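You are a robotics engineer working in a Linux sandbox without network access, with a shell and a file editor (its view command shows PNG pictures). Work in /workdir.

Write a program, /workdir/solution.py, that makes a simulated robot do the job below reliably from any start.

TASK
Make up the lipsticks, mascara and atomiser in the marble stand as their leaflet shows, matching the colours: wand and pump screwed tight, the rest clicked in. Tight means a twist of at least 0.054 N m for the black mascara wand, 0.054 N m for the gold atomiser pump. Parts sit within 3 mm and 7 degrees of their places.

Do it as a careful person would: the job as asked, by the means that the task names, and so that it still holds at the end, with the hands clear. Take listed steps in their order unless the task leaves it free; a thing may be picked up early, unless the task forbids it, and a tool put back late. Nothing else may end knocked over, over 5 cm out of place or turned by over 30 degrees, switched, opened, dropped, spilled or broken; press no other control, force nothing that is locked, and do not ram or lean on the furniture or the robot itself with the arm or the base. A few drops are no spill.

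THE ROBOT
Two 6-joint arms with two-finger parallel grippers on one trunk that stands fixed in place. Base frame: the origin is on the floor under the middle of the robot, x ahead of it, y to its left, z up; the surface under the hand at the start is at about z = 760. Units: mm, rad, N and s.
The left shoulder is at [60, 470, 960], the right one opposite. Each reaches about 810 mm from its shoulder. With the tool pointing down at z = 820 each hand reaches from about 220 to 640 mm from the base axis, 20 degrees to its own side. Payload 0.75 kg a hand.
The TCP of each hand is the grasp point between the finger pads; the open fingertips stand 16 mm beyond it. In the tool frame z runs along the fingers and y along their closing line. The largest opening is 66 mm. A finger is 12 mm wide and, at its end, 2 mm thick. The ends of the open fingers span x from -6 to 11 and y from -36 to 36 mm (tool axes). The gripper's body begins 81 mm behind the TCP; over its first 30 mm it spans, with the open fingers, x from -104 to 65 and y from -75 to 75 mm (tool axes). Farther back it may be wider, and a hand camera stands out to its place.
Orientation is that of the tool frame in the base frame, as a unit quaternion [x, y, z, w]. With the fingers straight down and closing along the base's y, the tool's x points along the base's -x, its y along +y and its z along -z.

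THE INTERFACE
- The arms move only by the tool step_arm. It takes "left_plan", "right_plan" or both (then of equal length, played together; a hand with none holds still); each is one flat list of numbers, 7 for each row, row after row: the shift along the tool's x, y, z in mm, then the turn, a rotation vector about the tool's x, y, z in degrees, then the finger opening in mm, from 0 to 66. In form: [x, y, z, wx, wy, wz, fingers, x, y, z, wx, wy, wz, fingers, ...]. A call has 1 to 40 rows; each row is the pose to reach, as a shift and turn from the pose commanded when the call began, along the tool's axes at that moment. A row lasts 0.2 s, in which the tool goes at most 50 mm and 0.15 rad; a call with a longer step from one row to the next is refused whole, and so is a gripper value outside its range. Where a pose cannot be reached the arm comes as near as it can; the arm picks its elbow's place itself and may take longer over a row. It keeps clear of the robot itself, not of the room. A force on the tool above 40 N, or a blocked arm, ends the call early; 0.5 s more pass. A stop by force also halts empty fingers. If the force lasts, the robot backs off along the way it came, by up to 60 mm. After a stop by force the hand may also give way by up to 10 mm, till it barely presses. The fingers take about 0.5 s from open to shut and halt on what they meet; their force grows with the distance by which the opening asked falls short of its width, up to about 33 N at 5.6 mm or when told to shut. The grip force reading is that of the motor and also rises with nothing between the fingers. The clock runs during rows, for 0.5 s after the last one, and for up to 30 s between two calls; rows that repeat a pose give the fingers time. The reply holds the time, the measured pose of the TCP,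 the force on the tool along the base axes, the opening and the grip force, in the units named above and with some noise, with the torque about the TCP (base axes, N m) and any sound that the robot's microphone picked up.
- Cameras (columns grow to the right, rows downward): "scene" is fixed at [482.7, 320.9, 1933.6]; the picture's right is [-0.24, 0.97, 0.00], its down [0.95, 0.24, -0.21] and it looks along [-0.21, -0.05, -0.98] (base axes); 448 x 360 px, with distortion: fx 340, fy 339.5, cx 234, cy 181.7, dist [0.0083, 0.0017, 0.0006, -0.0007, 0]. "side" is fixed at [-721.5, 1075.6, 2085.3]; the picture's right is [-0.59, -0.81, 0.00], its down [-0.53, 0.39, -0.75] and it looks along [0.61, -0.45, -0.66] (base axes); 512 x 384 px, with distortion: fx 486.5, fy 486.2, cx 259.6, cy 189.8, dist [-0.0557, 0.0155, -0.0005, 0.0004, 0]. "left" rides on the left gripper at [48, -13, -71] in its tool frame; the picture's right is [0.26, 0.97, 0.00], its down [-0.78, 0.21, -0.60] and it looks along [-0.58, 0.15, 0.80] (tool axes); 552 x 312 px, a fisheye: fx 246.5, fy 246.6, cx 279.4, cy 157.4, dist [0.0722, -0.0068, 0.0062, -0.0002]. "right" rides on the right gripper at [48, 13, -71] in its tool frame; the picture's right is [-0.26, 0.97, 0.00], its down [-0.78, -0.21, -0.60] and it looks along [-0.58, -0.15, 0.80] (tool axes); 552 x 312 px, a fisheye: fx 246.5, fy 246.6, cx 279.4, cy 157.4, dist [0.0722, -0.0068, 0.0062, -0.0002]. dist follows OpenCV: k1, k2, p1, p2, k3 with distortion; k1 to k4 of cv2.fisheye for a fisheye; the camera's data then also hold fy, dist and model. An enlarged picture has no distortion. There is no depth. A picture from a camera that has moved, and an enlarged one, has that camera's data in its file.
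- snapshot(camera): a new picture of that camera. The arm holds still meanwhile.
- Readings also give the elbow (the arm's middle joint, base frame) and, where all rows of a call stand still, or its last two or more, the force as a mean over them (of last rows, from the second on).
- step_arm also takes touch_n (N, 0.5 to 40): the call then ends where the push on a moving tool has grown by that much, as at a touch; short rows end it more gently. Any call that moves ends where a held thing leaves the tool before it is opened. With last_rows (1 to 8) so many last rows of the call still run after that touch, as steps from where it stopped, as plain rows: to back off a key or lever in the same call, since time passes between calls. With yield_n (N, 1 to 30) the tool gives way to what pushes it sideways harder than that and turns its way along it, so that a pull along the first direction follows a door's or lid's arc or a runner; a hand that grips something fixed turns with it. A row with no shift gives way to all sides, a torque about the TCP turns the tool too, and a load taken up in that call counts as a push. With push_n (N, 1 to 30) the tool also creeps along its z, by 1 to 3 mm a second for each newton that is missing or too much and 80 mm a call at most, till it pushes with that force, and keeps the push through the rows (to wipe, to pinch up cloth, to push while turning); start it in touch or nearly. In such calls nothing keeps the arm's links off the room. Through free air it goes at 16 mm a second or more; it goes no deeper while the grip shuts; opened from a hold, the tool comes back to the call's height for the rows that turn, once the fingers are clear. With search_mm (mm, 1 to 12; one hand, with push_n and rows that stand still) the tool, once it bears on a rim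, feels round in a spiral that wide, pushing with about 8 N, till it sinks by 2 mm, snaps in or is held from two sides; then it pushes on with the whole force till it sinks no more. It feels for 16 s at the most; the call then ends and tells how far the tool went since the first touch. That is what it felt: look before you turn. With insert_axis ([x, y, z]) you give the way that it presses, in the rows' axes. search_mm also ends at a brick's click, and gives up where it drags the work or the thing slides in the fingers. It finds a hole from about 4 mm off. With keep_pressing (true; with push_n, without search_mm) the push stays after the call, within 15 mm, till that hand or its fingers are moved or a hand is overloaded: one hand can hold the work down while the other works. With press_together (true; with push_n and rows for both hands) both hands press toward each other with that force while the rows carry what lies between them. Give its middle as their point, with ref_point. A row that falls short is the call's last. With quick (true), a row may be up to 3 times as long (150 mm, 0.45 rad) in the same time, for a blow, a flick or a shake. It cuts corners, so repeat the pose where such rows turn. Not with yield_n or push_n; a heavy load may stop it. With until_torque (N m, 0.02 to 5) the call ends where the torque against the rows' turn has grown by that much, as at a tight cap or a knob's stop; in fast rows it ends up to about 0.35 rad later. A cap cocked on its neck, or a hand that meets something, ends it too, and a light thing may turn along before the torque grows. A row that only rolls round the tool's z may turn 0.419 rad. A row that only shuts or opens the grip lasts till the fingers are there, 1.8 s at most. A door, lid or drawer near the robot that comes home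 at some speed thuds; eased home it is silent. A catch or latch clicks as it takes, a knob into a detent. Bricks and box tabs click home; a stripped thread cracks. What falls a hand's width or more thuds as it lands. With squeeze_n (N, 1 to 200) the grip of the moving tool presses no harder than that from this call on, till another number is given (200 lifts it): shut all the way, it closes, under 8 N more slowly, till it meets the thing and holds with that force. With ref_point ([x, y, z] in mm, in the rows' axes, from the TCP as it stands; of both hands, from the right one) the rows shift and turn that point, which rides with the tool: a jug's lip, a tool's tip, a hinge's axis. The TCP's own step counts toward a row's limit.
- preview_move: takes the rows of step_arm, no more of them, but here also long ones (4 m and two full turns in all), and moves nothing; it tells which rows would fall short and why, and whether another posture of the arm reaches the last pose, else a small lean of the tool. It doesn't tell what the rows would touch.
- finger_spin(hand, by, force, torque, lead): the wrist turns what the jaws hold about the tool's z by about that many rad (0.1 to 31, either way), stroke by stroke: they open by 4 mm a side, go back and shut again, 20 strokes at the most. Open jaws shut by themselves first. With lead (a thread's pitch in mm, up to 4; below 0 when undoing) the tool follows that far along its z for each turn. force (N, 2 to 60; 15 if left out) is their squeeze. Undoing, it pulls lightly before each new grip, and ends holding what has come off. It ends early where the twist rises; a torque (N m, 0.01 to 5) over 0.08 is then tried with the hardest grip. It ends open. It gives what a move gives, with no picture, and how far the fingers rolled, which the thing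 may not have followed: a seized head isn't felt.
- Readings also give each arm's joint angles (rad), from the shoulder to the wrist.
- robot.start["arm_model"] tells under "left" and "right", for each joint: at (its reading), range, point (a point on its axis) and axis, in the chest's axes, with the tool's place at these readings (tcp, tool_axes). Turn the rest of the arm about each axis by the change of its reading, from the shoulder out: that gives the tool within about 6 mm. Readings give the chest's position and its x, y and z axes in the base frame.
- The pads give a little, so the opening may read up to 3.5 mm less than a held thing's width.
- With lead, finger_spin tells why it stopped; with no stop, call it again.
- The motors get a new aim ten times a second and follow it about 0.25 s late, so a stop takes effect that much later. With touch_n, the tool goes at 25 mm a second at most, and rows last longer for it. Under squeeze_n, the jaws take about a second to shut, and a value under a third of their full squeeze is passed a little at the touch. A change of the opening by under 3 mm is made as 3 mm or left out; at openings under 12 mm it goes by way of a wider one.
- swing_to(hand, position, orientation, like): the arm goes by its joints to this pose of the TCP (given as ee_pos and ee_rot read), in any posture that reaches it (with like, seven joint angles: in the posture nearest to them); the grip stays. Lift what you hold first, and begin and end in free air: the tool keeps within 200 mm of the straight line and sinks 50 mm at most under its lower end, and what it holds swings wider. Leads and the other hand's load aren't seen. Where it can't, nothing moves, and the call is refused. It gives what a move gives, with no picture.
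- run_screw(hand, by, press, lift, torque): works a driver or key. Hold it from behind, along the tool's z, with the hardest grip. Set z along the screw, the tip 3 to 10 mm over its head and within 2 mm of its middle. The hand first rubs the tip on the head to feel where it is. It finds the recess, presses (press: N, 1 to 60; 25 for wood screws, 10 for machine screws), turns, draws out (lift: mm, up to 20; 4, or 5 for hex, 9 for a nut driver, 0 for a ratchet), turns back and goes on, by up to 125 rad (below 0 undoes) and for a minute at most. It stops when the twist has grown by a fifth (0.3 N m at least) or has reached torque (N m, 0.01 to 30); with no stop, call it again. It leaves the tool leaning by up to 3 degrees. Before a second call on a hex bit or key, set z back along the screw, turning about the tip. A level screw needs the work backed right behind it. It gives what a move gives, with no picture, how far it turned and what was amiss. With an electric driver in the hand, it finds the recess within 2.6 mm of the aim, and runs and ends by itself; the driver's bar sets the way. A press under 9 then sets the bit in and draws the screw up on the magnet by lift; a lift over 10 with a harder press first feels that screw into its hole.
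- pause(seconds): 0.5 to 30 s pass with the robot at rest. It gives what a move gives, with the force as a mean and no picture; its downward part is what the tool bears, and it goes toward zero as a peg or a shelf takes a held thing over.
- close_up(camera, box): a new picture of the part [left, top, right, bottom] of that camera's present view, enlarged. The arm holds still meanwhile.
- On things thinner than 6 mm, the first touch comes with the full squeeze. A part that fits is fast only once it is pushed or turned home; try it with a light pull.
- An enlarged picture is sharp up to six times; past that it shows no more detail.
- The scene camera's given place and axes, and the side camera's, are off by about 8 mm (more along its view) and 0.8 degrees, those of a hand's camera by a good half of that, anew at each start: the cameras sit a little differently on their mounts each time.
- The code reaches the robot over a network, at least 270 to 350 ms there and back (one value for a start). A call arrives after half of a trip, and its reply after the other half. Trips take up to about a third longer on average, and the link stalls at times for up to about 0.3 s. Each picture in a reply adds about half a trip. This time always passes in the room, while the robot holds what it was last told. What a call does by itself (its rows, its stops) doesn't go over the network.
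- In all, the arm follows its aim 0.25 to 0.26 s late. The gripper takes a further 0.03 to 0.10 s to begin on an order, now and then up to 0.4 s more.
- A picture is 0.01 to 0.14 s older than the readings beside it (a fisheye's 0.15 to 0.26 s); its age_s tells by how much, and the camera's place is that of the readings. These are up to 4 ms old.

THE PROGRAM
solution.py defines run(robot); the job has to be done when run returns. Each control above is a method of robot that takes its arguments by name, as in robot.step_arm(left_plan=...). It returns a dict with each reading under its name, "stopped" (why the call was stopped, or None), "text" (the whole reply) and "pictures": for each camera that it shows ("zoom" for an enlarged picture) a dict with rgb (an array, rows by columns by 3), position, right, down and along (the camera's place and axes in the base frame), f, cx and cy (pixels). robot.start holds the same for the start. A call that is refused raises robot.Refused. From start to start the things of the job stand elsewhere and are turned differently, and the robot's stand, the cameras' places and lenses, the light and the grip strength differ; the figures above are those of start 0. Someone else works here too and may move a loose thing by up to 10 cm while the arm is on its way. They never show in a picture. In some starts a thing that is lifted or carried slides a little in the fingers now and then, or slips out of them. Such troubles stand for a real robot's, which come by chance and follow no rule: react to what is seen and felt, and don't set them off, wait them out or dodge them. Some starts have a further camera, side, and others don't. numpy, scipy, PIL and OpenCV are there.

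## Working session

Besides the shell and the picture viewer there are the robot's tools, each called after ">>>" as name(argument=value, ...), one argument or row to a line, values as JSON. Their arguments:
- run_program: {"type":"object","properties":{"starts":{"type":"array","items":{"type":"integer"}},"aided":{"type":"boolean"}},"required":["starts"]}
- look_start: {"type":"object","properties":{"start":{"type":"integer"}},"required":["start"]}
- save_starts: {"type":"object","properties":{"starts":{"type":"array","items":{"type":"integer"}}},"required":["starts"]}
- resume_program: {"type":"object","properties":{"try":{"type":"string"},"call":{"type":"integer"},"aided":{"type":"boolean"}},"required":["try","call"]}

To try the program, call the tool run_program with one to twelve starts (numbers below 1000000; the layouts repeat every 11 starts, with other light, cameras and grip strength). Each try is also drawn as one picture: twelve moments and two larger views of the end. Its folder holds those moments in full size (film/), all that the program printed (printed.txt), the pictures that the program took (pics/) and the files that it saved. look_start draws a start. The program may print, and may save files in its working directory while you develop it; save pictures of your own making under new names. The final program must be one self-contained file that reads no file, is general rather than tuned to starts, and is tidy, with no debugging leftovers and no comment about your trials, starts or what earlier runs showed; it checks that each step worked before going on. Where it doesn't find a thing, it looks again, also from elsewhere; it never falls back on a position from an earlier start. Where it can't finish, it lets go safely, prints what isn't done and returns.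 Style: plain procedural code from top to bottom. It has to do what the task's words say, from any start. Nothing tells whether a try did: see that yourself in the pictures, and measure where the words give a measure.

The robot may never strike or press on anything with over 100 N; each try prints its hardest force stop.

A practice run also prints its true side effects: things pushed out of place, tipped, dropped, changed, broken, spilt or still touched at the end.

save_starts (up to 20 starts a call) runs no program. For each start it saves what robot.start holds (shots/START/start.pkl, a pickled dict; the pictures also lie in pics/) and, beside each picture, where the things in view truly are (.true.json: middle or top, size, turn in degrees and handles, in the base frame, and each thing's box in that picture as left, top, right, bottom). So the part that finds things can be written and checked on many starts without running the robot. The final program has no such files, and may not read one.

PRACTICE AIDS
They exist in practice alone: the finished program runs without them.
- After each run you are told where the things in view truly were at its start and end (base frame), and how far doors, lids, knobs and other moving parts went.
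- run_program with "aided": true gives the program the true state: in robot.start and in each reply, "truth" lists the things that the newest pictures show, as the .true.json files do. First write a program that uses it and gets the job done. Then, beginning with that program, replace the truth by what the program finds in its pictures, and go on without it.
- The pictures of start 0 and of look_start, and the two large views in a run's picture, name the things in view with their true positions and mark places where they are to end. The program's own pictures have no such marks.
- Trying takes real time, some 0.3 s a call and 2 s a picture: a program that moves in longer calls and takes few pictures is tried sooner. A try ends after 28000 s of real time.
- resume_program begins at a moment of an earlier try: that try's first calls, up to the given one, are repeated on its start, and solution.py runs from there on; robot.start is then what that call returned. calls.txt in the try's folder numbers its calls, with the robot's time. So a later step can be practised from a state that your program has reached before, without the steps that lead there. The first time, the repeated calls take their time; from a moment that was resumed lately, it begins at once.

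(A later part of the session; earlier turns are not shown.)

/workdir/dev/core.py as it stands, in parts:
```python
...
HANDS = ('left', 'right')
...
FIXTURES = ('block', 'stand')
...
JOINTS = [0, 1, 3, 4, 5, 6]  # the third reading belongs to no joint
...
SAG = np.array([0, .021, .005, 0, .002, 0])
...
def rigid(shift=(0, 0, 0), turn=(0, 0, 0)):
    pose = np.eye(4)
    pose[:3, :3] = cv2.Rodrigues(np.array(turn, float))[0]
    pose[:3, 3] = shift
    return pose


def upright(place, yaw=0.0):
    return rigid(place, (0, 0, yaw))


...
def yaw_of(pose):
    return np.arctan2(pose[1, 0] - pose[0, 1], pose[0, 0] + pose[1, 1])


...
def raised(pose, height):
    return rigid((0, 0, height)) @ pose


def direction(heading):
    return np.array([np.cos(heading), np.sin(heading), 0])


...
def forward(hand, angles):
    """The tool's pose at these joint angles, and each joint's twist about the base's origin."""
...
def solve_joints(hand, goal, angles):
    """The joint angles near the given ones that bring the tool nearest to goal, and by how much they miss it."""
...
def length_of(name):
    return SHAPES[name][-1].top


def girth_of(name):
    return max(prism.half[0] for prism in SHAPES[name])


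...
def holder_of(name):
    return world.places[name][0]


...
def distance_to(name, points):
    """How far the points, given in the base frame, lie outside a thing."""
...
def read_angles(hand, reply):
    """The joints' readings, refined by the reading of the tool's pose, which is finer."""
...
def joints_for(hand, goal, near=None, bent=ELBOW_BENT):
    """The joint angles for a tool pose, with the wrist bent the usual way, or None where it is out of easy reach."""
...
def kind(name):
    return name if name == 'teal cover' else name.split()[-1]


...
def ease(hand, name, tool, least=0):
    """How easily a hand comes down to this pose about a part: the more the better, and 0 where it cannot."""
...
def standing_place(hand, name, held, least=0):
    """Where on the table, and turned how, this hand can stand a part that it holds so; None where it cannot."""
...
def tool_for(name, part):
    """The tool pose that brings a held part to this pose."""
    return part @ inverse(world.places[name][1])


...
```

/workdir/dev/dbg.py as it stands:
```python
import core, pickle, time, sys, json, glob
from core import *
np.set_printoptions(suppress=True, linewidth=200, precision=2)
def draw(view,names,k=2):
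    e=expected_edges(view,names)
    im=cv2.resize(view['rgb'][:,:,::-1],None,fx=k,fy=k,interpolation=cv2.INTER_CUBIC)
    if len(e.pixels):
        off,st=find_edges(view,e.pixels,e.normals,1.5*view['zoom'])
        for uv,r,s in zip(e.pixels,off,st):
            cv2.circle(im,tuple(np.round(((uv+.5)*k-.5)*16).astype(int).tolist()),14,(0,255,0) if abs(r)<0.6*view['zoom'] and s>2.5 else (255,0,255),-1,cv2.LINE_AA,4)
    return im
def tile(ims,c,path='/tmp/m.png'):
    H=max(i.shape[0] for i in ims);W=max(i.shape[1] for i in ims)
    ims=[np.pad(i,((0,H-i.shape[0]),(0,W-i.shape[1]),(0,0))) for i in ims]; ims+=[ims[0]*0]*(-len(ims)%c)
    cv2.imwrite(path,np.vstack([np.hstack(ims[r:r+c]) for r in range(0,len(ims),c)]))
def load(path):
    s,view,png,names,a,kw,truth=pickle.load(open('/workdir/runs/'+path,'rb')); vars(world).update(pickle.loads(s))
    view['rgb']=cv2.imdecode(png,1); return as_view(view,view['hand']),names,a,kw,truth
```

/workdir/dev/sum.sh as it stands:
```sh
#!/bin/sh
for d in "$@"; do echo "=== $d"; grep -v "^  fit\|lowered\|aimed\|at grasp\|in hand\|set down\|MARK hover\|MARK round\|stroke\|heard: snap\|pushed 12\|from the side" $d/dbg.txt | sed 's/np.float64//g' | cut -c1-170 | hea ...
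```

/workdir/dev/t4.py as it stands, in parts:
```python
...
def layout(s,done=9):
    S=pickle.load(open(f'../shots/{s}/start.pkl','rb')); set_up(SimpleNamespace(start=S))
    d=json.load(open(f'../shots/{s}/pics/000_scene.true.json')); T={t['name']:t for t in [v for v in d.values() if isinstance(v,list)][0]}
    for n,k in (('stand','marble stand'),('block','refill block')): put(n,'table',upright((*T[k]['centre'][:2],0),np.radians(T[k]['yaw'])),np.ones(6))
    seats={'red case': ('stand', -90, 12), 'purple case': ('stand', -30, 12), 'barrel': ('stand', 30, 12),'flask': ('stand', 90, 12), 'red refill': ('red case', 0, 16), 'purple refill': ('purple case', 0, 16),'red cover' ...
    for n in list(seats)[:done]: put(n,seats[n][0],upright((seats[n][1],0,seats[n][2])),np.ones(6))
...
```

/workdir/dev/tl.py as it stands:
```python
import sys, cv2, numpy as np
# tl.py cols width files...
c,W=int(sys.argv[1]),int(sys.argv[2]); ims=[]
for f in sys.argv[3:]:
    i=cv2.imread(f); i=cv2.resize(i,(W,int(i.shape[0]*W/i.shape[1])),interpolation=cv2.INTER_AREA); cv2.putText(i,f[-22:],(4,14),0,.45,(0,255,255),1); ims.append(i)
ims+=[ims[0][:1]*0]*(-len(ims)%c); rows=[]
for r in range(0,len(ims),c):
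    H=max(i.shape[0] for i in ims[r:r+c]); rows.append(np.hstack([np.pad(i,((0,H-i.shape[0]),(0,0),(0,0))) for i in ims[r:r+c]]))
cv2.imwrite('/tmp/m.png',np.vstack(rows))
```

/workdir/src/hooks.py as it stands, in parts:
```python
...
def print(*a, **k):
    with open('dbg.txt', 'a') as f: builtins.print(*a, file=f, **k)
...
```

```bash
cd /workdir/runs; for d in 035*; do echo "== $d"; grep "Trouble\|TOPPLE\|found\|pick up\|Not done\|Error\|MOVED\|confirm" $d/dbg.txt | sed 's/np.float64//g' | cut -c1-130 | head -24; done
```

```text
== 035_start22
TOPPLE {'barrel', 'purple cover'}
== 035_start23
TOPPLE {'flask', 'neck'}
Trouble: the red cover is not where it was
  confirm [[0.93, 0.91], [0.84, 0.68]]
found red cover table [335.3  148.29 771.28] [ 0.19 -0.98  0.01] [([326.0, 150.0, 771.0], 89)]
pick up red cover right 45.0 0.71
== 035_start24
TOPPLE {'red refill', 'teal cover'}
== 035_start25
TOPPLE {'red case', 'purple cover'}
Trouble: stopped in row 5 (left hand): the held thing left the tool; the commanded pose is now the measured one
found purple case stand [467.69 213.37 792.55] [ 0. -0.  1.] [([466.0, 217.0, 791.0], 0)]
   !!! MOVED #771 teal atomiser flask [459.0, 96.0, 807.0] -2.0 -> [453.0, 100.0, 807.0] -4.0 6
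   !!! MOVED #772 teal atomiser flask [453.0, 100.0, 807.0] -4.0 -> [447.0, 100.0, 804.0] -5.0 3
Trouble: stopped in row 1 (left hand): the held thing left the tool; the commanded pose is now the measured one
   !!! MOVED #803 teal atomiser flask [446.0, 100.0, 805.0] -6.0 -> [438.0, 101.0, 804.0] -7.0 4
Trouble: stopped in row 3 (left hand): the held thing left the tool; the commanded pose is now the measured one
  confirm [[0.2, 0.15], [0.26, 0.09]]
found pump flask [439.75  94.79 827.5 ] [-0.16  0.24  0.96] [([439.0, 102.0, 834.0], 24)]
   !!! MOVED #869 teal atomiser flask [439.0, 101.0, 803.0] -7.0 -> [432.0, 105.0, 805.0] -8.0 6
   !!! MOVED #877 teal atomiser flask [436.0, 104.0, 804.0] -8.0 -> [430.0, 100.0, 805.0] -9.0 6
Trouble: the left hand missed the pump
  confirm [[0.21, 0.24], [0.37, 0.3]]
found pump flask [427.62  99.02 827.53] [-0.17  0.28  0.94] [([426.0, 104.0, 834.0], 31)]
   !!! MOVED #954 teal atomiser flask [429.0, 103.0, 805.0] -9.0 -> [424.0, 99.0, 804.0] -10.0 5
Trouble: stopped in row 1 (left hand): the force on the tool passed its limit at 40 N (the readings are from after the stop); the 
  confirm [[0.35, 0.29], [0.37, 0.22]]
found pump flask [419.24 100.22 828.55] [-0.19  0.31  0.93] [([421.0, 103.0, 836.0], 33)]
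   !!! MOVED #1027 white mascara neck [433.0, 159.0, 834.0] -35.0 -> [437.0, 164.0, 834.0] -35.0 1
   !!! MOVED #1027 black mascara wand [433.0, 159.0, 829.0] -109.0 -> [437.0, 164.0, 829.0] -109.0 1
   !!! MOVED #1028 marble stand [442.0, 192.0, 777.0] -100.0 -> [431.0, 193.0, 777.0] -104.0 0
   !!! MOVED #1028 red lipstick case [458.0, 281.0, 791.0] -10.0 -> [452.0, 280.0, 791.0] -13.0 1
   !!! MOVED #1028 purple lipstick case [447.0, 222.0, 791.0] -100.0 -> [438.0, 222.0, 791.0] -104.0 1
== 035_start26
TOPPLE {'neck', 'barrel'}
Trouble: stopped in row 6 (left hand): the force on the tool passed its limit at 40 N (the readings are from after the stop); the 
  confirm [[0.61]]
found neck table [323.79  58.38 770.  ] [0. 0. 1.] [([322.0, 60.0, 770.0], 0)]
== 035_start27
TOPPLE {'teal cover', 'flask'}
== 035_start28
TOPPLE {'red refill', 'red case'}
== 035_start29
TOPPLE {'purple cover', 'barrel'}
== 035_start30
TOPPLE {'flask', 'neck'}
Trouble: the left hand missed the pump
Trouble: stopped in row 1 (left hand): the held thing left the tool; the commanded pose is now the measured one
found pump flask [518.9   84.43 822.09] [0.01 0.01 1.  ] [([518.0, 91.0, 821.0], 0)]
Trouble: the left hand missed the pump
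found pump flask [518.84  83.59 819.03] [0.   0.01 1.  ] [([518.0, 91.0, 817.0], 0)]
== 035_start31
TOPPLE {'teal cover', 'red refill'}
== 035_start32
TOPPLE {'red case', 'purple cover'}
```

```bash
cd /workdir/runs; f() { grep -v "^  fit" $1/dbg.txt | sed 's/np.float64//g' | cut -c1-150; }; echo 25; f 035_start25 | grep -B8 -A3 "held thing left" | head -14; f 035_start25 | grep -A32 "transfer pump" | head -40; echo 26; f 035_start26 | grep -B7 -A6 "^Trouble"; echo 30; f 035_start30 | grep -A52 "transfer pump" | grep -v lowered; echo; for n in 23 25 27 29 31; do f 035_start$n | grep -B2 -A1 "^seated \(wand\|pump\)" | grep -v "stroke\|MARK\|^--" | tr '\n' ' ' | sed 's/  */ /g' | cut -c1-700; echo; done
```

```text
25
== MARK hover purple case call 117
  aimed purple case [-1.54 -1.26 35.06] 0.4
  lowered [ 0.69  0.94 28.62]
  lowered [ 0.69  0.38 19.63]
  lowered [ 1.    1.21 17.52]
  eased [ 1.1   0.   19.98]
seated purple case [ 0.09  0.26 17.92] 0.0 [(0.92), (0.86)] [([467.0, 217.0, 797.0], 1)]
at grasp [-0.29 -0.94 -0.24  0.   -0.   -0.01]
   #142 step_arm TEXT ['stopped in row 5 (left hand): the held thing left the tool; the commanded pose is now the measured one']
Trouble: stopped in row 5 (left hand): the held thing left the tool; the commanded pose is now the measured one
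== MARK mishap purple case call 142
  candidate stand [467.16 213.27 791.3 ] [0, (1.0)]
found purple case stand [467.69 213.37 792.55] [ 0. -0.  1.] [([466.0, 217.0, 791.0], 0)]
--
transfer pump right 40.0
at grasp [ 0.37 -0.83 -0.46 -0.    0.    0.  ]
in hand [-33.74  -0.41  49.46] 20.0
== MARK hover pump call 717
  aimed pump [ 0.41  0.33 65.02] 0.3
  lowered [ 1.21  0.29 59.68]
  aimed pump [ 1.95 -2.82 60.89] 0.7
  lowered [ 0.88  1.14 60.85]
  aimed pump [ 0.15  0.26 65.22] 0.4
  lowered [-0.19  0.45 54.56]
  lowered [-1.44  0.31 45.4 ]
  lowered [-1.19  0.86 35.76]
  lowered [-1.33  1.06 25.57]
  lowered [-1.13  2.06 18.12]
  lowered [-0.25  3.49 17.95]
  eased [-0.84  2.37 18.21]
seated pump [ 7.55 -7.75 23.06] 14.0 [(0.24), (0.26)] [([460.0, 99.0, 826.0], 10)]
  from the side [ 8.62 -9.57 20.31]
at grasp [ 0.09 -0.31  1.18 -0.01 -0.    0.  ]
== MARK round pump call 759
   !!! MOVED #771 teal atomiser flask [459.0, 96.0, 807.0] -2.0 -> [453.0, 100.0, 807.0] -4.0 6
   !!! MOVED #772 teal atomiser flask [453.0, 100.0, 807.0] -4.0 -> [447.0, 100.0, 804.0] -5.0 3
   #772 step_arm TEXT ['stopped in row 1 (left hand): the held thing left the tool; the commanded pose is now the measured one']
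Trouble: stopped in row 1 (left hand): the held thing left the tool; the commanded pose is now the measured one
== MARK mishap pump call 772
at grasp [ 0.17 -0.65  2.17 -0.01  0.    0.  ]
== MARK round pump call 792
   !!! MOVED #803 teal atomiser flask [446.0, 100.0, 805.0] -6.0 -> [438.0, 101.0, 804.0] -7.0 4
   #803 step_arm TEXT ['stopped in row 3 (left hand): the held thing left the tool; the commanded pose is now the measured one']
Trouble: stopped in row 3 (left hand): the held thing left the tool; the commanded pose is now the measured one
== MARK mishap pump call 803
  candidate table [489.   85.  770.4] [(0.31), (0.22), (0.24), (0.2)]
  candidate table [469.   47.  770.4] [(0.28), (0.27), (0.37), (0.32)]
26
  pushed 30 [-0.1  -0.28 21.23] ['snap']
seated purple cover [ 0.14 -0.16 22.06] 0.0 [(0.88)] [([455.0, 200.0, 832.0], 0)]
== MARK done purple cover True call 475
at grasp [-1.02  0.34 -0.4   0.   -0.   -0.  ]
in hand [ 7.66  0.38 24.15] 13.8
set down [ 0.12 -0.5  -1.34 -0.    0.01 -0.  ]
   #510 step_arm TEXT ['stops so far: 1, the hardest at 40 N', 'stopped in row 6 (left hand): the force on the tool passed its limit at 40 N (the read
Trouble: stopped in row 6 (left hand): the force on the tool passed its limit at 40 N (the readings are from after the stop); the commanded pose is no
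== MARK mishap neck call 510
  candidate block [ 313.51 -181.67  775.34] [0, (0.27)]
  candidate table [285.   7. 770.] [(0.37), (0.32), (0.26), (0.3)]
  candidate table [281.  -23.  767.4] [(0.16), (0.43), (0.37), (0.27)]
  candidate table [277.  -75.  767.4] [(0.16), (0.33), (0.29), (0.32)]
  candidate table [395.  169.  767.4] [(0.29), (0.31), (0.21), (0.17)]
30
transfer pump right 45.0
at grasp [-0.25 -0.23  0.62  0.   -0.   -0.  ]
in hand [-35.85  -0.55  46.87] 19.8
== MARK hover pump call 693
  aimed pump [-1.32  0.05 67.55] 0.3
seated pump [ 1.52 -2.21 12.75] 3.0 [(0.44), (0.55)] [([518.0, 91.0, 823.0], 0)]
  from the side [ 1.07 -1.76 14.25]
at grasp [-0.85  2.59 -9.99  0.03  0.04 -0.  ]
== MARK round pump call 726
  stroke 0 0.059 [0.02 0.03 0.03 0.08 0.01] 31.0 [([518.0, 91.0, 822.0], 0)]
  stroke 1 0.059 [ 0.04  0.   -0.    0.05  0.05] 31.0 [([519.0, 91.0, 821.0], 0)]
Trouble: the left hand missed the pump
== MARK mishap pump call 752
at grasp [-1.93 -2.43  4.93  0.03  0.04 -0.  ]
== MARK round pump call 780
   #788 step_arm TEXT ['stopped in row 1 (left hand): the held thing left the tool; the commanded pose is now the measured one']
Trouble: stopped in row 1 (left hand): the held thing left the tool; the commanded pose is now the measured one
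== MARK mishap pump call 788
  candidate flask [518.7   83.72 822.41] [0, (0.7)]
found pump flask [518.9   84.43 822.09] [0.01 0.01 1.  ] [([518.0, 91.0, 821.0], 0)]
at grasp [-0.43  0.06 -0.26  0.03  0.04 -0.  ]
== MARK round pump call 811
  stroke 0 0.064 [ 0.02  0.02  0.02 -0.    0.03] 31.0 [([519.0, 91.0, 820.0], 0)]
  stroke 1 0.064 [0.02 0.12 0.02 0.08 0.07] 31.2 [([518.0, 91.0, 819.0], 0)]
  stroke 2 0.064 [ 0.04 -0.03  0.05  0.01  0.03] 30.8 [([518.0, 91.0, 818.0], 0)]
  stroke 3 0.064 [-0.04 -0.   -0.   -0.    0.04] 30.2 [([518.0, 91.0, 817.0], 0)]
Trouble: the left hand missed the pump
== MARK mishap pump call 853
  candidate flask [519.21  82.97 822.27] [0, (0.69)]
found pump flask [518.84  83.59 819.03] [0.   0.01 1.  ] [([518.0, 91.0, 817.0], 0)]
at grasp [ 0.04 -1.2  -0.43  0.04  0.04  0.  ]
== MARK round pump call 881
  stroke 0 0.067 [0.01 0.07 0.05 0.17 0.12] 31.2 [([519.0, 91.0, 817.0], 0)]
  stroke 1 0.067 [0.07 0.05 0.17 0.12 0.2 ] 30.5 [([518.0, 90.0, 817.0], 0)]
seated pump [ 0.48 -0.29  8.57] 0.0 [(0.53), (0.47)] [([518.0, 90.0, 817.0], 0)]
== MARK done pump True call 903
at grasp [ 0.42 -0.01  0.02 -0.   -0.    0.01]
in hand [ 6.33  0.06 25.1 ] 19.5
set down [ 1.1  -1.77 -0.52  0.    0.   -0.  ]
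at grasp [ 0.02  0.03 -0.72 -0.    0.    0.  ]
in hand [ 6.96  0.4  22.58] 19.0
== MARK hover teal cover call 942
  aimed teal cover [ 0.15  1.03 79.09] 0.7
  pushed 12 [-0.34  0.8  59.52] []
   #953 step_arm TEXT ['heard: snap']

 lowered [ 1.62 -0.82 -29.68] lowered [ 1.35 0.21 -33.49] seated wand [ -0.02 0.16 -32.3 ] 0.0 [(0.74), (0.72)] [([433.0, 140.0, 835.0], 0)] from the side [ -0.06 0.18 -33.3 ] seated wand [ 0.06 0.06 -38.83] 0.0 [(0.84), (0.68)] [([433.0, 139.0, 829.0], 0)] lowered [-0.61 0.35 18.26] lowered [-1.37 1.9 14.67] seated pump [-0.23 0.11 14.19] 0.0 [(0.55), (0.47)] [([455.0, 83.0, 823.0], 0)] from the side [-0.33 0.21 14.12] seated pump [0.08 0.19 9.27] 0.0 [(0.66), (0.58)] [([455.0, 83.0, 817.0], 0)] 

 lowered [ 0.77 0.95 -28.36] eased [ -2.21 2.57 -25.43] seated wand [ 2.44 -7.33 -27.26] 10.0 [(0.28), (0.7)] [([463.0, 159.0, 840.0], 8)] from the side [ 2.15 -7.38 -27.67] seated wand [ 0.04 0.11 -38.99] 0.0 [(0.73), (0.67)] [([463.0, 157.0, 829.0], 0)] lowered [-0.25 3.49 17.95] eased [-0.84 2.37 18.21] seated pump [ 7.55 -7.75 23.06] 14.0 [(0.24), (0.26)] [([460.0, 99.0, 826.0], 10)] from the side [ 8.62 -9.57 20.31] 

 lowered [ 0.59 -1.73 -22.64] lowered [ 1. -2.97 -31.51] seated wand [ -0.27 -0.2 -33.72] 0.0 [(0.71), (0.69)] [([463.0, 136.0, 835.0], 0)] from the side [ -0.31 -0.19 -33.85] seated wand [ -0.03 0.03 -38.98] 1.0 [(0.7), (0.62)] [([463.0, 135.0, 829.0], 0)] lowered [-0.69 -1.72 18.31] lowered [ 0.01 -1.36 14.83] seated pump [-0.08 -1.19 15. ] 1.0 [(0.74), (0.75)] [([439.0, 80.0, 823.0], 0)] from the side [ 0. -1.14 14.36] seated pump [ 0.1 -0.43 9.13] 0.0 [(0.66), (0.47)] [([439.0, 80.0, 817.0], 0)] 

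 lowered [ 1.03 -2.89 -31.17] lowered [ 1.3 -2. -33.86] seated wand [ 0.05 0.15 -32.91] 0.0 [(0.83), (0.76)] [([467.0, 147.0, 835.0], 0)] from the side [ 0.04 0.15 -33.84] seated wand [ 0.08 -0.03 -39.36] 0.0 [(0.75), (0.54)] [([467.0, 147.0, 829.0], 0)] lowered [ 1.88 4.24 18.08] eased [ 0.81 3.95 22.75] seated pump [-0.21 -9.57 21.38] 14.0 [(0.28), (0.4)] [([453.0, 91.0, 826.0], 9)] from the side [ 0.25 -10.93 19.1 ] seated pump [-0.23 -0.16 8.51] 0.0 [(0.63), (0.53)] [([452.0, 89.0, 817.0], 0)] 

 lowered [ 3.02 -2.46 -27.68] eased [ -1.41 -2.56 -26.73] seated wand [ 0.12 -0.05 -33.81] 0.0 [(0.74), (0.69)] [([424.0, 153.0, 835.0], 0)] from the side [ 0.03 -0. -33.79] seated wand [ 0.06 -0.12 -38.89] 0.0 [(0.56), (0.56)] [([424.0, 153.0, 829.0], 0)] lowered [ 0.06 4.67 18.26] eased [ 0.58 2.9 18.18] seated pump [-4.52 -9.42 18.33] 14.0 [(0.16), (0.39)] [([398.0, 101.0, 825.0], 9)] from the side [-4.43 -9.1 18.52] seated pump [-0.27 0.01 8.37] 0.0 [(0.61), (0.56)] [([396.0, 100.0, 817.0], 0)] 
```

```bash
cd /workdir/dev; cat > t17.py <<'E'
from t4 import *
def show(run,a,b,hand='left'):
    L=pickle.load(open(f'../runs/{run}/log.pkl','rb'))
    for n,k,kw,r in L:
        if a<=n<=b and k=='step_arm' and f'{hand}_plan' in kw:
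            p=np.reshape(kw[f'{hand}_plan'],(-1,7)); print(n,len(p),p[-1].round(1),np.array(r[f'{hand}_ee_pos']),np.array(r[f'{hand}_joint angles'])[JOINTS].round(3).tolist(),r[f'{hand}_ft_force'],r[f'{hand}_finger_gap'],[l[:70] for l in r['text'].split('\n') if 'short' in l or 'reach' in l])
show('035_start26',500,511); print(); show('035_start30',714,752)
E
python3 t17.py | sed 's/  */ /g' | cut -c1-200
```

```text
500 13 [ -10. -259.5 44.6 -0.1 2.2 13. 28.8] [314.8 54.7 898.5] [1.012, 0.543, 1.325, 0.021, 1.302, 0.524] [-5.0, 8.4, -0.9] 28.5 []
502 4 [ 1.5 1.6 69.5 -0.2 -0.5 -0.2 28.8] [314.2 52.2 833.9] [1.019, 0.621, 1.419, 0.014, 1.11, 0.534] [1.1, -1.1, 1.7] 28.5 []
504 5 [ 6.1 1.2 31.5 -0.1 0.2 0.2 28.8] [309. 56.2 803.8] [1.025, 0.654, 1.471, 0.012, 1.026, 0.534] [0.7, -1.0, 2.5] 28.5 []
506 6 [ 2.5 0.7 1. -0. 0.1 0.1 28.8] [308.4 59.2 801.9] [1.023, 0.649, 1.489, 0.012, 1.016, 0.534] [2.1, -1.3, 2.8] 28.5 []
507 4 [-1.1 -0.5 12.8 0. -0.1 -0. 28.8] [308.1 58.9 797. ] [1.025, 0.66, 1.489, 0.01, 1.004, 0.536] [-3.6, 5.8, 14.2] 28.8 []
508 6 [-0. -0.7 8.3 0.1 0.1 -0.1 28.8] [310.1 54.9 797.5] [1.025, 0.665, 1.477, 0.014, 1.0, 0.539] [-5.4, 11.8, 24.3] 29.1 []
509 6 [ 2.9 2.4 8.6 -0.3 0.5 0.3 28.8] [310.1 54.7 797.4] [1.025, 0.665, 1.478, 0.012, 0.997, 0.539] [-4.4, 7.0, 37.0] 29.4 []
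510 6 [ 3. 2.8 8.4 -0.4 0.6 0.1 28.8] [310.4 54.8 797.7] [1.023, 0.66, 1.489, 0.016, 0.984, 0.531] [0.6, -0.1, 0.5] 28.5 []

715 20 [-161.4 4.4 68.4 -0.5 16.6 -1.1 34.8] [504.8 101.2 899.5] [0.702, 0.859, 0.754, -0.026, 1.47, 0.0] [-10.0, 9.7, -1.3] 35.0 []
716 5 [-14.7 2.9 -1.2 -0. 0.9 -0.7 34.8] [516.2 92. 901.7] [0.7, 0.997, 0.478, -0.023, 1.618, 0.0] [-10.6, 9.5, -1.2] 35.0 []
718 2 [ 1.3 1.7 14.7 -0. 0.6 -0.1 34.8] [517.9 91. 892. ] [0.7, 1.002, 0.501, -0.024, 1.588, 0.0] [-0.2, -0.8, 2.1] 35.0 []
720 3 [ 0.3 1.9 8. -0. 1. -0.2 34.8] [518.9 93.8 878. ] [0.695, 1.031, 0.489, -0.024, 1.593, 0.003] [2.6, -2.8, 1.6] 35.0 []
722 7 [ 2.2 -0.9 36.1 0. 1.4 0.6 34.8] [518. 95.9 842.7] [0.693, 1.08, 0.513, -0.024, 1.555, 0.003] [-10.6, 9.2, -0.4] 35.0 []
723 6 [ -4.9 0.1 -17.5 -0. -2.3 0.2 34.8] [519.5 92. 847. ] [0.696, 1.07, 0.517, -0.021, 1.538, -0.005] [9.3, -8.4, -1.6] 35.0 []
724 6 [ 1.4 -0. 1.8 -0.2 0.4 -0.4 34.8] [519.1 94.2 849.4] [0.693, 1.051, 0.548, -0.023, 1.525, -0.005] [9.6, -8.7, -0.2] 35.0 []
725 6 [ 0.2 -1.9 6. 0. 0.6 -0.1 34.8] [519.6 90.1 855.2] [0.7, 1.061, 0.508, -0.026, 1.546, 0.003] [-0.5, -0.7, 2.4] 35.0 []
726 3 [-2.3 -1.9 -9. -0.1 -0.9 0.2 34.8] [519.9 90. 861.1] [0.7, 1.068, 0.476, -0.026, 1.573, 0.003] [-7.0, 5.4, 0.1] 35.0 []
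727 1 [0. 0. 0. 0. 0. 0. 0.] [520.9 90.6 857.2] [0.698, 1.065, 0.496, -0.03, 1.553, 0.005] [-2.1, 1.8, 1.0] 20.0 []
728 1 [ 0. 0. 0. 0. 0. 0. 30.8] [520.3 91.1 857.2] [0.698, 1.065, 0.494, -0.03, 1.559, 0.005] [-4.4, 3.7, -0.7] 31.0 []
729 1 [ 0. 0. 0. 0. 0. 11.5 30.8] [520.4 90.7 854.4] [0.698, 1.063, 0.51, -0.028, 1.545, -0.187] [5.9, -5.5, 0.5] 31.0 []
730 1 [ 0. 0. 0. 0. 0. 11.5 30.8] [519.6 91.3 854.6] [0.698, 1.063, 0.508, -0.026, 1.548, -0.382] [-0.3, -0.8, -0.7] 31.0 []
731 1 [ 0. 0. 0. 0. 0. 11.5 30.8] [519.6 91.6 854.6] [0.698, 1.065, 0.504, -0.028, 1.55, -0.586] [-6.7, 4.8, -1.7] 31.0 []
732 1 [ 0. 0. 0. 0. 0. 11.5 30.8] [520. 91.2 855. ] [0.698, 1.063, 0.506, -0.028, 1.546, -0.784] [2.8, -3.0, -0.9] 31.0 []
733 1 [ 0. 0. 0. 0. 0. 11.5 30.8] [519.8 91.2 855.3] [0.698, 1.065, 0.503, -0.028, 1.553, -0.984] [-6.2, 5.5, -1.3] 31.0 []
734 1 [ 0. 0. 0. 0. 0. 11.5 30.8] [520.5 91. 853.3] [0.698, 1.059, 0.517, -0.028, 1.536, -1.185] [9.4, -7.2, -0.2] 31.0 []
735 11 [ 0. 0. 0. 0. 0. -148.1 30.8] [519.5 91.9 850.5] [0.698, 1.058, 0.529, -0.028, 1.534, 1.379] [11.8, -9.3, -0.1] 31.0 []
736 1 [0. 0. 0. 0. 0. 0. 0.] [519.2 92.4 850.4] [0.698, 1.056, 0.536, -0.028, 1.531, 1.389] [11.5, -10.2, 0.8] 20.0 []
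737 3 [ 0. 0. 0. 0. 0. 32.1 0. ] [519. 91.8 856.9] [0.698, 1.059, 0.508, -0.026, 1.557, 0.838] [-0.9, 1.3, 0.7] 20.0 []
738 3 [ 0. 0. 0. 0. 0. 32.1 0. ] [519.7 91. 857.3] [0.698, 1.061, 0.499, -0.024, 1.557, 0.283] [-9.3, 7.6, -1.7] 20.0 []
739 3 [ 0. 0. 0. 0. 0. 32.1 0. ] [519. 90.4 854.2] [0.7, 1.058, 0.518, -0.024, 1.539, -0.281] [7.7, -7.9, 0.3] 20.0 []
740 3 [ 0. 0. 0. 0. 0. 32.1 0. ] [517.5 89.8 856.4] [0.702, 1.061, 0.506, -0.024, 1.555, -0.84] [-3.1, 1.5, -1.6] 20.0 []
741 3 [ 0. 0. 0. 0. 0. 32.1 0. ] [516.8 89.8 853.7] [0.702, 1.058, 0.518, -0.024, 1.546, -1.4] [1.3, -2.9, 0.3] 20.0 []
742 1 [ 0. 0. 0. 0. 0. 0. 30.8] [518. 90.1 855.4] [0.702, 1.061, 0.51, -0.028, 1.55, -1.401] [-8.4, 6.5, -1.0] 31.0 []
743 12 [ 0. 0. 0. 0. 0. -160.5 30.8] [518.9 89.6 859.6] [0.702, 1.063, 0.49, -0.026, 1.562, 1.384] [-9.1, 7.1, -0.1] 31.0 []
744 1 [0. 0. 0. 0. 0. 0. 0.] [518.8 90.3 860.2] [0.7, 1.063, 0.489, -0.026, 1.567, 1.389] [-9.5, 7.2, -1.1] 17.0 []
745 3 [ 0. 0. 0. 0. 0. 32.1 0. ] [519.2 90.8 860.3] [0.7, 1.054, 0.504, -0.026, 1.557, 0.838] [-0.7, -0.4, 3.3] 17.0 []
746 3 [ 0. 0. 0. 0. 0. 32.1 0. ] [520.8 92.9 860.6] [0.696, 1.052, 0.508, -0.03, 1.555, 0.274] [8.1, -5.2, 6.6] 16.0 []
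747 3 [ 0. 0. 0. 0. 0. 32.1 0. ] [520.2 91.6 860.5] [0.696, 1.061, 0.489, -0.023, 1.567, -0.286] [11.2, -7.2, 4.2] 15.5 []
748 3 [ 0. 0. 0. 0. 0. 32.1 0. ] [519.7 91. 860.7] [0.698, 1.056, 0.499, -0.024, 1.559, -0.838] [8.1, -7.5, 7.6] 13.0 []
749 3 [ 0. 0. 0. 0. 0. 32.1 0. ] [519.9 91.5 860.4] [0.698, 1.051, 0.511, -0.028, 1.55, -1.4] [3.7, -3.7, 7.2] 13.0 []
750 1 [ 0. 0. 0. 0. 0. 0. 30.8] [519.2 91.7 860.5] [0.698, 1.051, 0.51, -0.026, 1.555, -1.401] [-3.2, 2.8, -0.8] 31.0 []
751 12 [ 0. 0. 0. 0. 0. -160.5 30.8] [520. 90.8 856.3] [0.698, 1.049, 0.527, -0.026, 1.532, 1.382] [5.9, -4.9, 1.1] 31.0 []
752 1 [0. 0. 0. 0. 0. 0. 0.] [519.4 91.4 860.1] [0.698, 1.056, 0.503, -0.024, 1.559, 1.391] [-12.8, 10.3, -0.3] 13.0 []
```

```bash
cd /workdir/dev; cat > t18.py <<'E'
from t4 import *
layout(0)
for s in range(22,33):
    L=pickle.load(open(f'../runs/035_start{s}/log.pkl','rb')); out=[]
    for hand in HANDS:
        cmd=None; rec=[]
        for n,k,kw,r in L:
            if k!='step_arm' or f'{hand}_plan' not in kw: continue
            q=read_angles(hand,r)
            if r['stopped']: break
            if cmd is None:
                # unknown first command: assume nominal
                cmd=forward(hand,q-SAG)[0]; qc=q-SAG; qp=q; continue
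            p=np.reshape(kw[f'{hand}_plan'],(-1,7))
            prev=cmd@rigid(p[max(-len(p),-3),:3],np.radians(p[max(-len(p),-3),3:6])) if len(p)>2 else cmd
            cmd=cmd@rigid(p[-1,:3],np.radians(p[-1,3:6])); qc,m=solve_joints(hand,cmd,q)
            rec.append((qc-q,q-qp,q,abs(r[f'{hand}_ft_force'][2]),len(p))); qp=q
        lead=np.array([x[0] for x in rec]); dq=np.array([x[1] for x in rec]); Q=np.array([x[2] for x in rec]); ok=np.array([x[4] for x in rec])<8
        f=[];sd=[]
        for j in range(5):
            sel=ok&(np.abs(dq[:,j])>0.003)
            A=np.column_stack([np.sign(dq[sel,j]),np.ones(sel.sum()),Q[sel][:,[0,1,2,4]]]); y=lead[sel,j]; w=np.ones(len(y))
            for _ in range(8):
                c=np.linalg.lstsq(A*w[:,None],y*w,rcond=None)[0]; res=y-A@c; w=1/np.sqrt(1+(res/.002)**2)
            f.append(c[0]*1000); sd.append(1.48*np.median(np.abs(res))*1000)
        out.append(f'{hand[0]} f{np.round(f,1)} sd{np.round(sd,1)}')
    print(s,*out,flush=True)
E
python3 t18.py | sed 's/  */ /g'; cd ../runs; grep "^  fit.* #50[0-9] " 035_start26/dbg.txt | cut -c1-140; python3 ../dev/tl.py 2 800 $(grep "^  fit.* #50[35] .*neck(1)" 035_start26/dbg.txt | awk '{printf "035_start26/fits/%03d.jpg ", $2}')
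```

```text
22 l f[-0.4 13.8 5.8 -0.3 0.5] sd[2. 2.9 5. 1.8 4.6] r f[ 4.7 13.7 6. 0.3 0.8] sd[2.4 3.3 4.4 3.5 4. ]
23 l f[ 2.9 12.5 4.8 -0.4 -0.5] sd[4.7 3.6 7.4 2. 4.5] r f[ 3.1 13.5 3.7 -0.9 0.4] sd[3.2 3.4 5.1 3.9 5.1]
24 l f[ 1. 11.9 4.1 -0.2 -0.5] sd[5.3 3.7 6. 2.1 4.2] r f[ 3.5 11.8 6.5 -0.2 -0.1] sd[2.9 5. 8.5 4. 4.1]
25 l f[ 0.8 12.7 6.6 -1. 1.3] sd[0.9 1.5 2.5 1.5 2.7] r f[ 5.6 14. 4.7 -0.7 0.7] sd[1.8 3.2 4.1 4. 4.7]
26 l f[ 3. 11.2 3.9 0.3 1. ] sd[2.1 3.7 6. 1.6 4.1] r f[ 4.3 13.7 4.4 1.7 1.1] sd[2.4 4.5 5.1 3.5 4.3]
27 l f[ 4.1 13.1 3.4 -0.4 -0.1] sd[2.1 3.5 6.4 2.1 5.2] r f[ 3.4 12.4 7.6 -1. 1.3] sd[2.9 2.7 5.3 3.8 4.8]
28 l f[ 3. 13.3 7.2 -0.2 0.6] sd[0.7 2.3 4.7 2.1 3.6] r f[ 3.6 13. 8.4 0.2 2. ] sd[0.7 2.3 3.2 3. 4.2]
29 l f[ 3.5 12.5 4.1 -0.6 -0.1] sd[3.3 4.1 7. 2.3 5.1] r f[ 2.9 14.9 4.2 -0.5 0.3] sd[1.9 3.2 5. 3.3 4. ]
30 l f[ 2.4 11.3 2.5 -0.2 0.9] sd[4.7 4.8 8.5 3. 6.1] r f[ 4.3 13.4 4.3 1.5 0.4] sd[2.7 4.2 6.9 4.4 4.9]
31 l f[ 2.8 13.1 5.7 -0.2 0.7] sd[3.8 2.8 4.9 1.7 4.2] r f[ 4.7 13.1 5.8 -0.5 0.3] sd[2.3 2.9 5.8 4.4 4.2]
32 l f[ 5.8 13.6 6.6 -0.6 -0.7] sd[1.1 2.6 4.4 3.8 4. ] r f[ 1.8 14.1 7.1 -0.4 0.6] sd[1.7 1.9 3.7 3.1 3.6]
  fit 197 #501 left z1.0 barrel(13) all 0.74 own 0.00 B 0.51 S 0.96 moved [ 0.48  0.45 -0.3 ] [ 0.08 -0.03  0.03]
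  fit 198 #501 left z1.0 neck(1) all 0.43 own 0.43 B -1.00 S -1.00 moved [-2.02  1.71 -0.06] [0.01 0.   0.18]
  fit 199 #503 left z1.0 barrel(13) all 0.86 own 0.00 B 0.96 S 0.93 moved [-0.67 -0.94  0.62] [-0.16  0.03 -0.06]
  fit 200 #503 left z1.0 neck(1) all 0.27 own 0.27 B -1.00 S -1.00 moved [-4.31  0.34 -0.  ] [ 0. -0.  0.]
  fit 201 #505 left z1.0 barrel(13) all 0.89 own 0.00 B 0.96 S 0.96 moved [-0.11 -0.52  0.77] [-0.03 -0.05 -0.08]
  fit 202 #505 left z1.0 neck(1) all 0.25 own 0.25 B -1.00 S -1.00 moved [-2.35  1.21 -0.01] [0.   0.   0.01]
```

View /tmp/m.png

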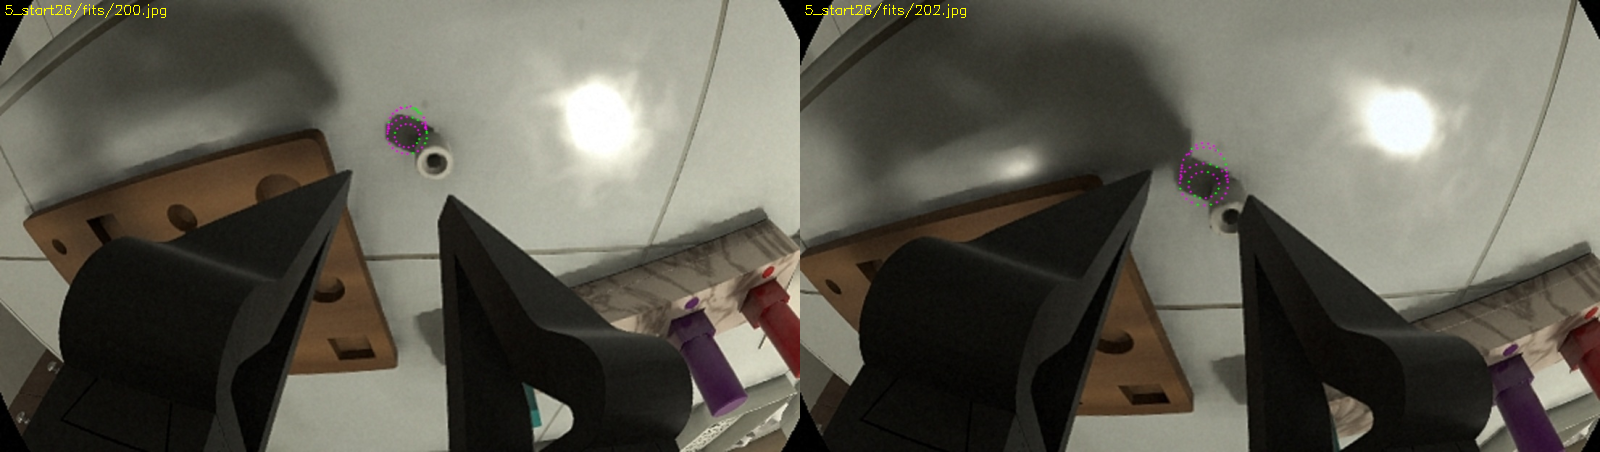

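```bash
cd /workdir/dev; cat > t19.py <<'E'
from dbg import *
import re,collections
own=collections.defaultdict(list)
for s in range(22,33):
    for l in open(f'../runs/035_start{s}/dbg.txt'):
        m=re.match(r'  fit (\d+) #(\d+) (\w+) z1.0 ([a-z ]+)\(1\) all (\S+) own (\S+)',l)
        if m: own[kind(m[4])].append((float(m[6]),s,int(m[1])))
        if l.startswith('Trouble') and s in (23,25): pass
for k,v in own.items(): v.sort(); print(k,len(v),np.percentile([x[0] for x in v],[10,50]),v[:7])
for s in range(22,33):
    e=collections.defaultdict(list); name=None
    for l in open(f'../runs/035_start{s}/dbg.txt'):
        if 'aimed' in l: name='T' if 'wand' in l or 'pump' in l else 'N'; a=np.array(l[l.index('[')+1:l.index(']')].split(),float); e['aim'].append(np.hypot(*a[:2]))
        if 'lowered' in l: a=np.array(l[l.index('[')+1:l.index(']')].split(),float); e[name].append(np.hypot(*a[:2]))
    print(s,{k:(len(v),round(float(np.sqrt(np.mean(np.square(v)))),2)) for k,v in e.items()})
k=[l for l in open('../runs/035_start22/dbg.txt') if 'right z1.0 barrel(' in l and '(1)' not in l][-1].split()[1]
import glob
for f in sorted(glob.glob('../runs/035_start22/fits/0[4-7]*.pkl')):
    load(f[8:])
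    if holder_of('barrel')=='right': break
name='barrel';hand='right';part=standing_place(hand,name,tool_for(name,np.eye(4))); rng=np.random.default_rng(0); c=collections.Counter(); print(f,part[:3,3])
for trial in range(400):
    spot=part[:3,3]+np.r_[rng.uniform(-70,70,2),0]; tilt=np.radians(62)
    pose=rigid(spot,direction(rng.uniform(0,6.3))*tilt)@upright((0,0,0),yaw_of(part)+rng.uniform(-1,1))@rigid((0,0,-length_of(name)/2))
    pose=raised(pose,4+length_of(name)/2*np.cos(tilt)+girth_of(name)*1.2*np.sin(tilt))
    c[bool(spot[0]>285), bool(min(distance_to(f,(spot+(0,0,5))[None]).min() for f in FIXTURES)>25+length_of(name)/2), joints_for(hand,tool_for(name,pose)) is not None, bool(ease(hand,name,tool_for(name,pose),2))]+=1
print(c)
E
python3 t19.py
```

```text
stand 77 [0.37 0.47] [(0.27, 24, 9), (0.3, 25, 9), (0.31, 24, 10), (0.34, 29, 10), (0.36, 22, 8), (0.36, 26, 9), (0.37, 23, 10)]
case 90 [0.57 0.66] [(0.0, 25, 66), (0.42, 24, 56), (0.49, 26, 45), (0.52, 24, 29), (0.55, 22, 25), (0.55, 23, 45), (0.55, 30, 23)]
barrel 44 [0.52 0.65] [(0.44, 25, 76), (0.44, 30, 73), (0.48, 25, 82), (0.51, 26, 67), (0.52, 24, 95), (0.53, 28, 85), (0.55, 28, 79)]
flask 48 [0.56 0.63] [(0.48, 24, 117), (0.52, 30, 95), (0.54, 22, 100), (0.54, 30, 93), (0.56, 22, 104), (0.56, 22, 106), (0.56, 24, 115)]
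refill 88 [0.31 0.39] [(0.23, 24, 156), (0.24, 30, 115), (0.27, 30, 113), (0.27, 31, 111), (0.27, 31, 113), (0.29, 24, 133), (0.29, 31, 134)]
cover 95 [0.54 0.7 ] [(0.08, 23, 179), (0.11, 23, 184), (0.14, 23, 183), (0.41, 31, 153), (0.42, 31, 174), (0.46, 28, 166), (0.5, 25, 171)]
neck 53 [0.27 0.65] [(0.0, 26, 207), (0.0, 26, 226), (0.07, 26, 246), (0.15, 26, 227), (0.25, 26, 202), (0.27, 26, 200), (0.28, 26, 196)]
teal cover 40 [0.56 0.66] [(0.4, 29, 260), (0.44, 30, 301), (0.51, 26, 328), (0.52, 30, 303), (0.56, 24, 280), (0.56, 24, 282), (0.56, 31, 258)]
pump 40 [0.   0.23] [(0.0, 25, 278), (0.0, 25, 324), (0.0, 25, 332), (0.0, 25, 343), (0.0, 25, 363), (0.0, 25, 371), (0.0, 25, 413)]
22 {'aim': (13, 0.86), 'N': (34, 0.93), 'T': (13, 2.0)}
23 {'aim': (14, 1.23), 'N': (36, 1.04), 'T': (13, 2.25)}
24 {'aim': (14, 1.31), 'N': (38, 1.19), 'T': (11, 1.45)}
25 {'aim': (22, 1.43), 'N': (37, 0.86), 'T': (15, 2.14)}
26 {'aim': (19, 1.06), 'N': (30, 0.99), 'T': (18, 1.91)}
27 {'aim': (12, 0.91), 'N': (33, 1.21), 'T': (12, 2.1)}
28 {'aim': (15, 0.46), 'N': (36, 0.88), 'T': (14, 1.51)}
29 {'aim': (14, 1.2), 'N': (36, 1.22), 'T': (14, 2.58)}
30 {'aim': (14, 1.17), 'N': (33, 0.94), 'T': (14, 1.94)}
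31 {'aim': (12, 0.79), 'N': (30, 0.93), 'T': (15, 3.23)}
32 {'aim': (12, 0.46), 'N': (31, 0.92), 'T': (14, 1.08)}
../runs/035_start22/fits/074.pkl [340.  50. 760.]
Counter({(True, False, False, False): 176, (True, False, True, False): 82, (True, True, False, False): 71, (True, True, True, False): 23, (False, True, False, False): 18, (False, True, True, False): 12, (False, False, False, False): 9, (False, False, True, False): 8, (True, False, True, True): 1})
```

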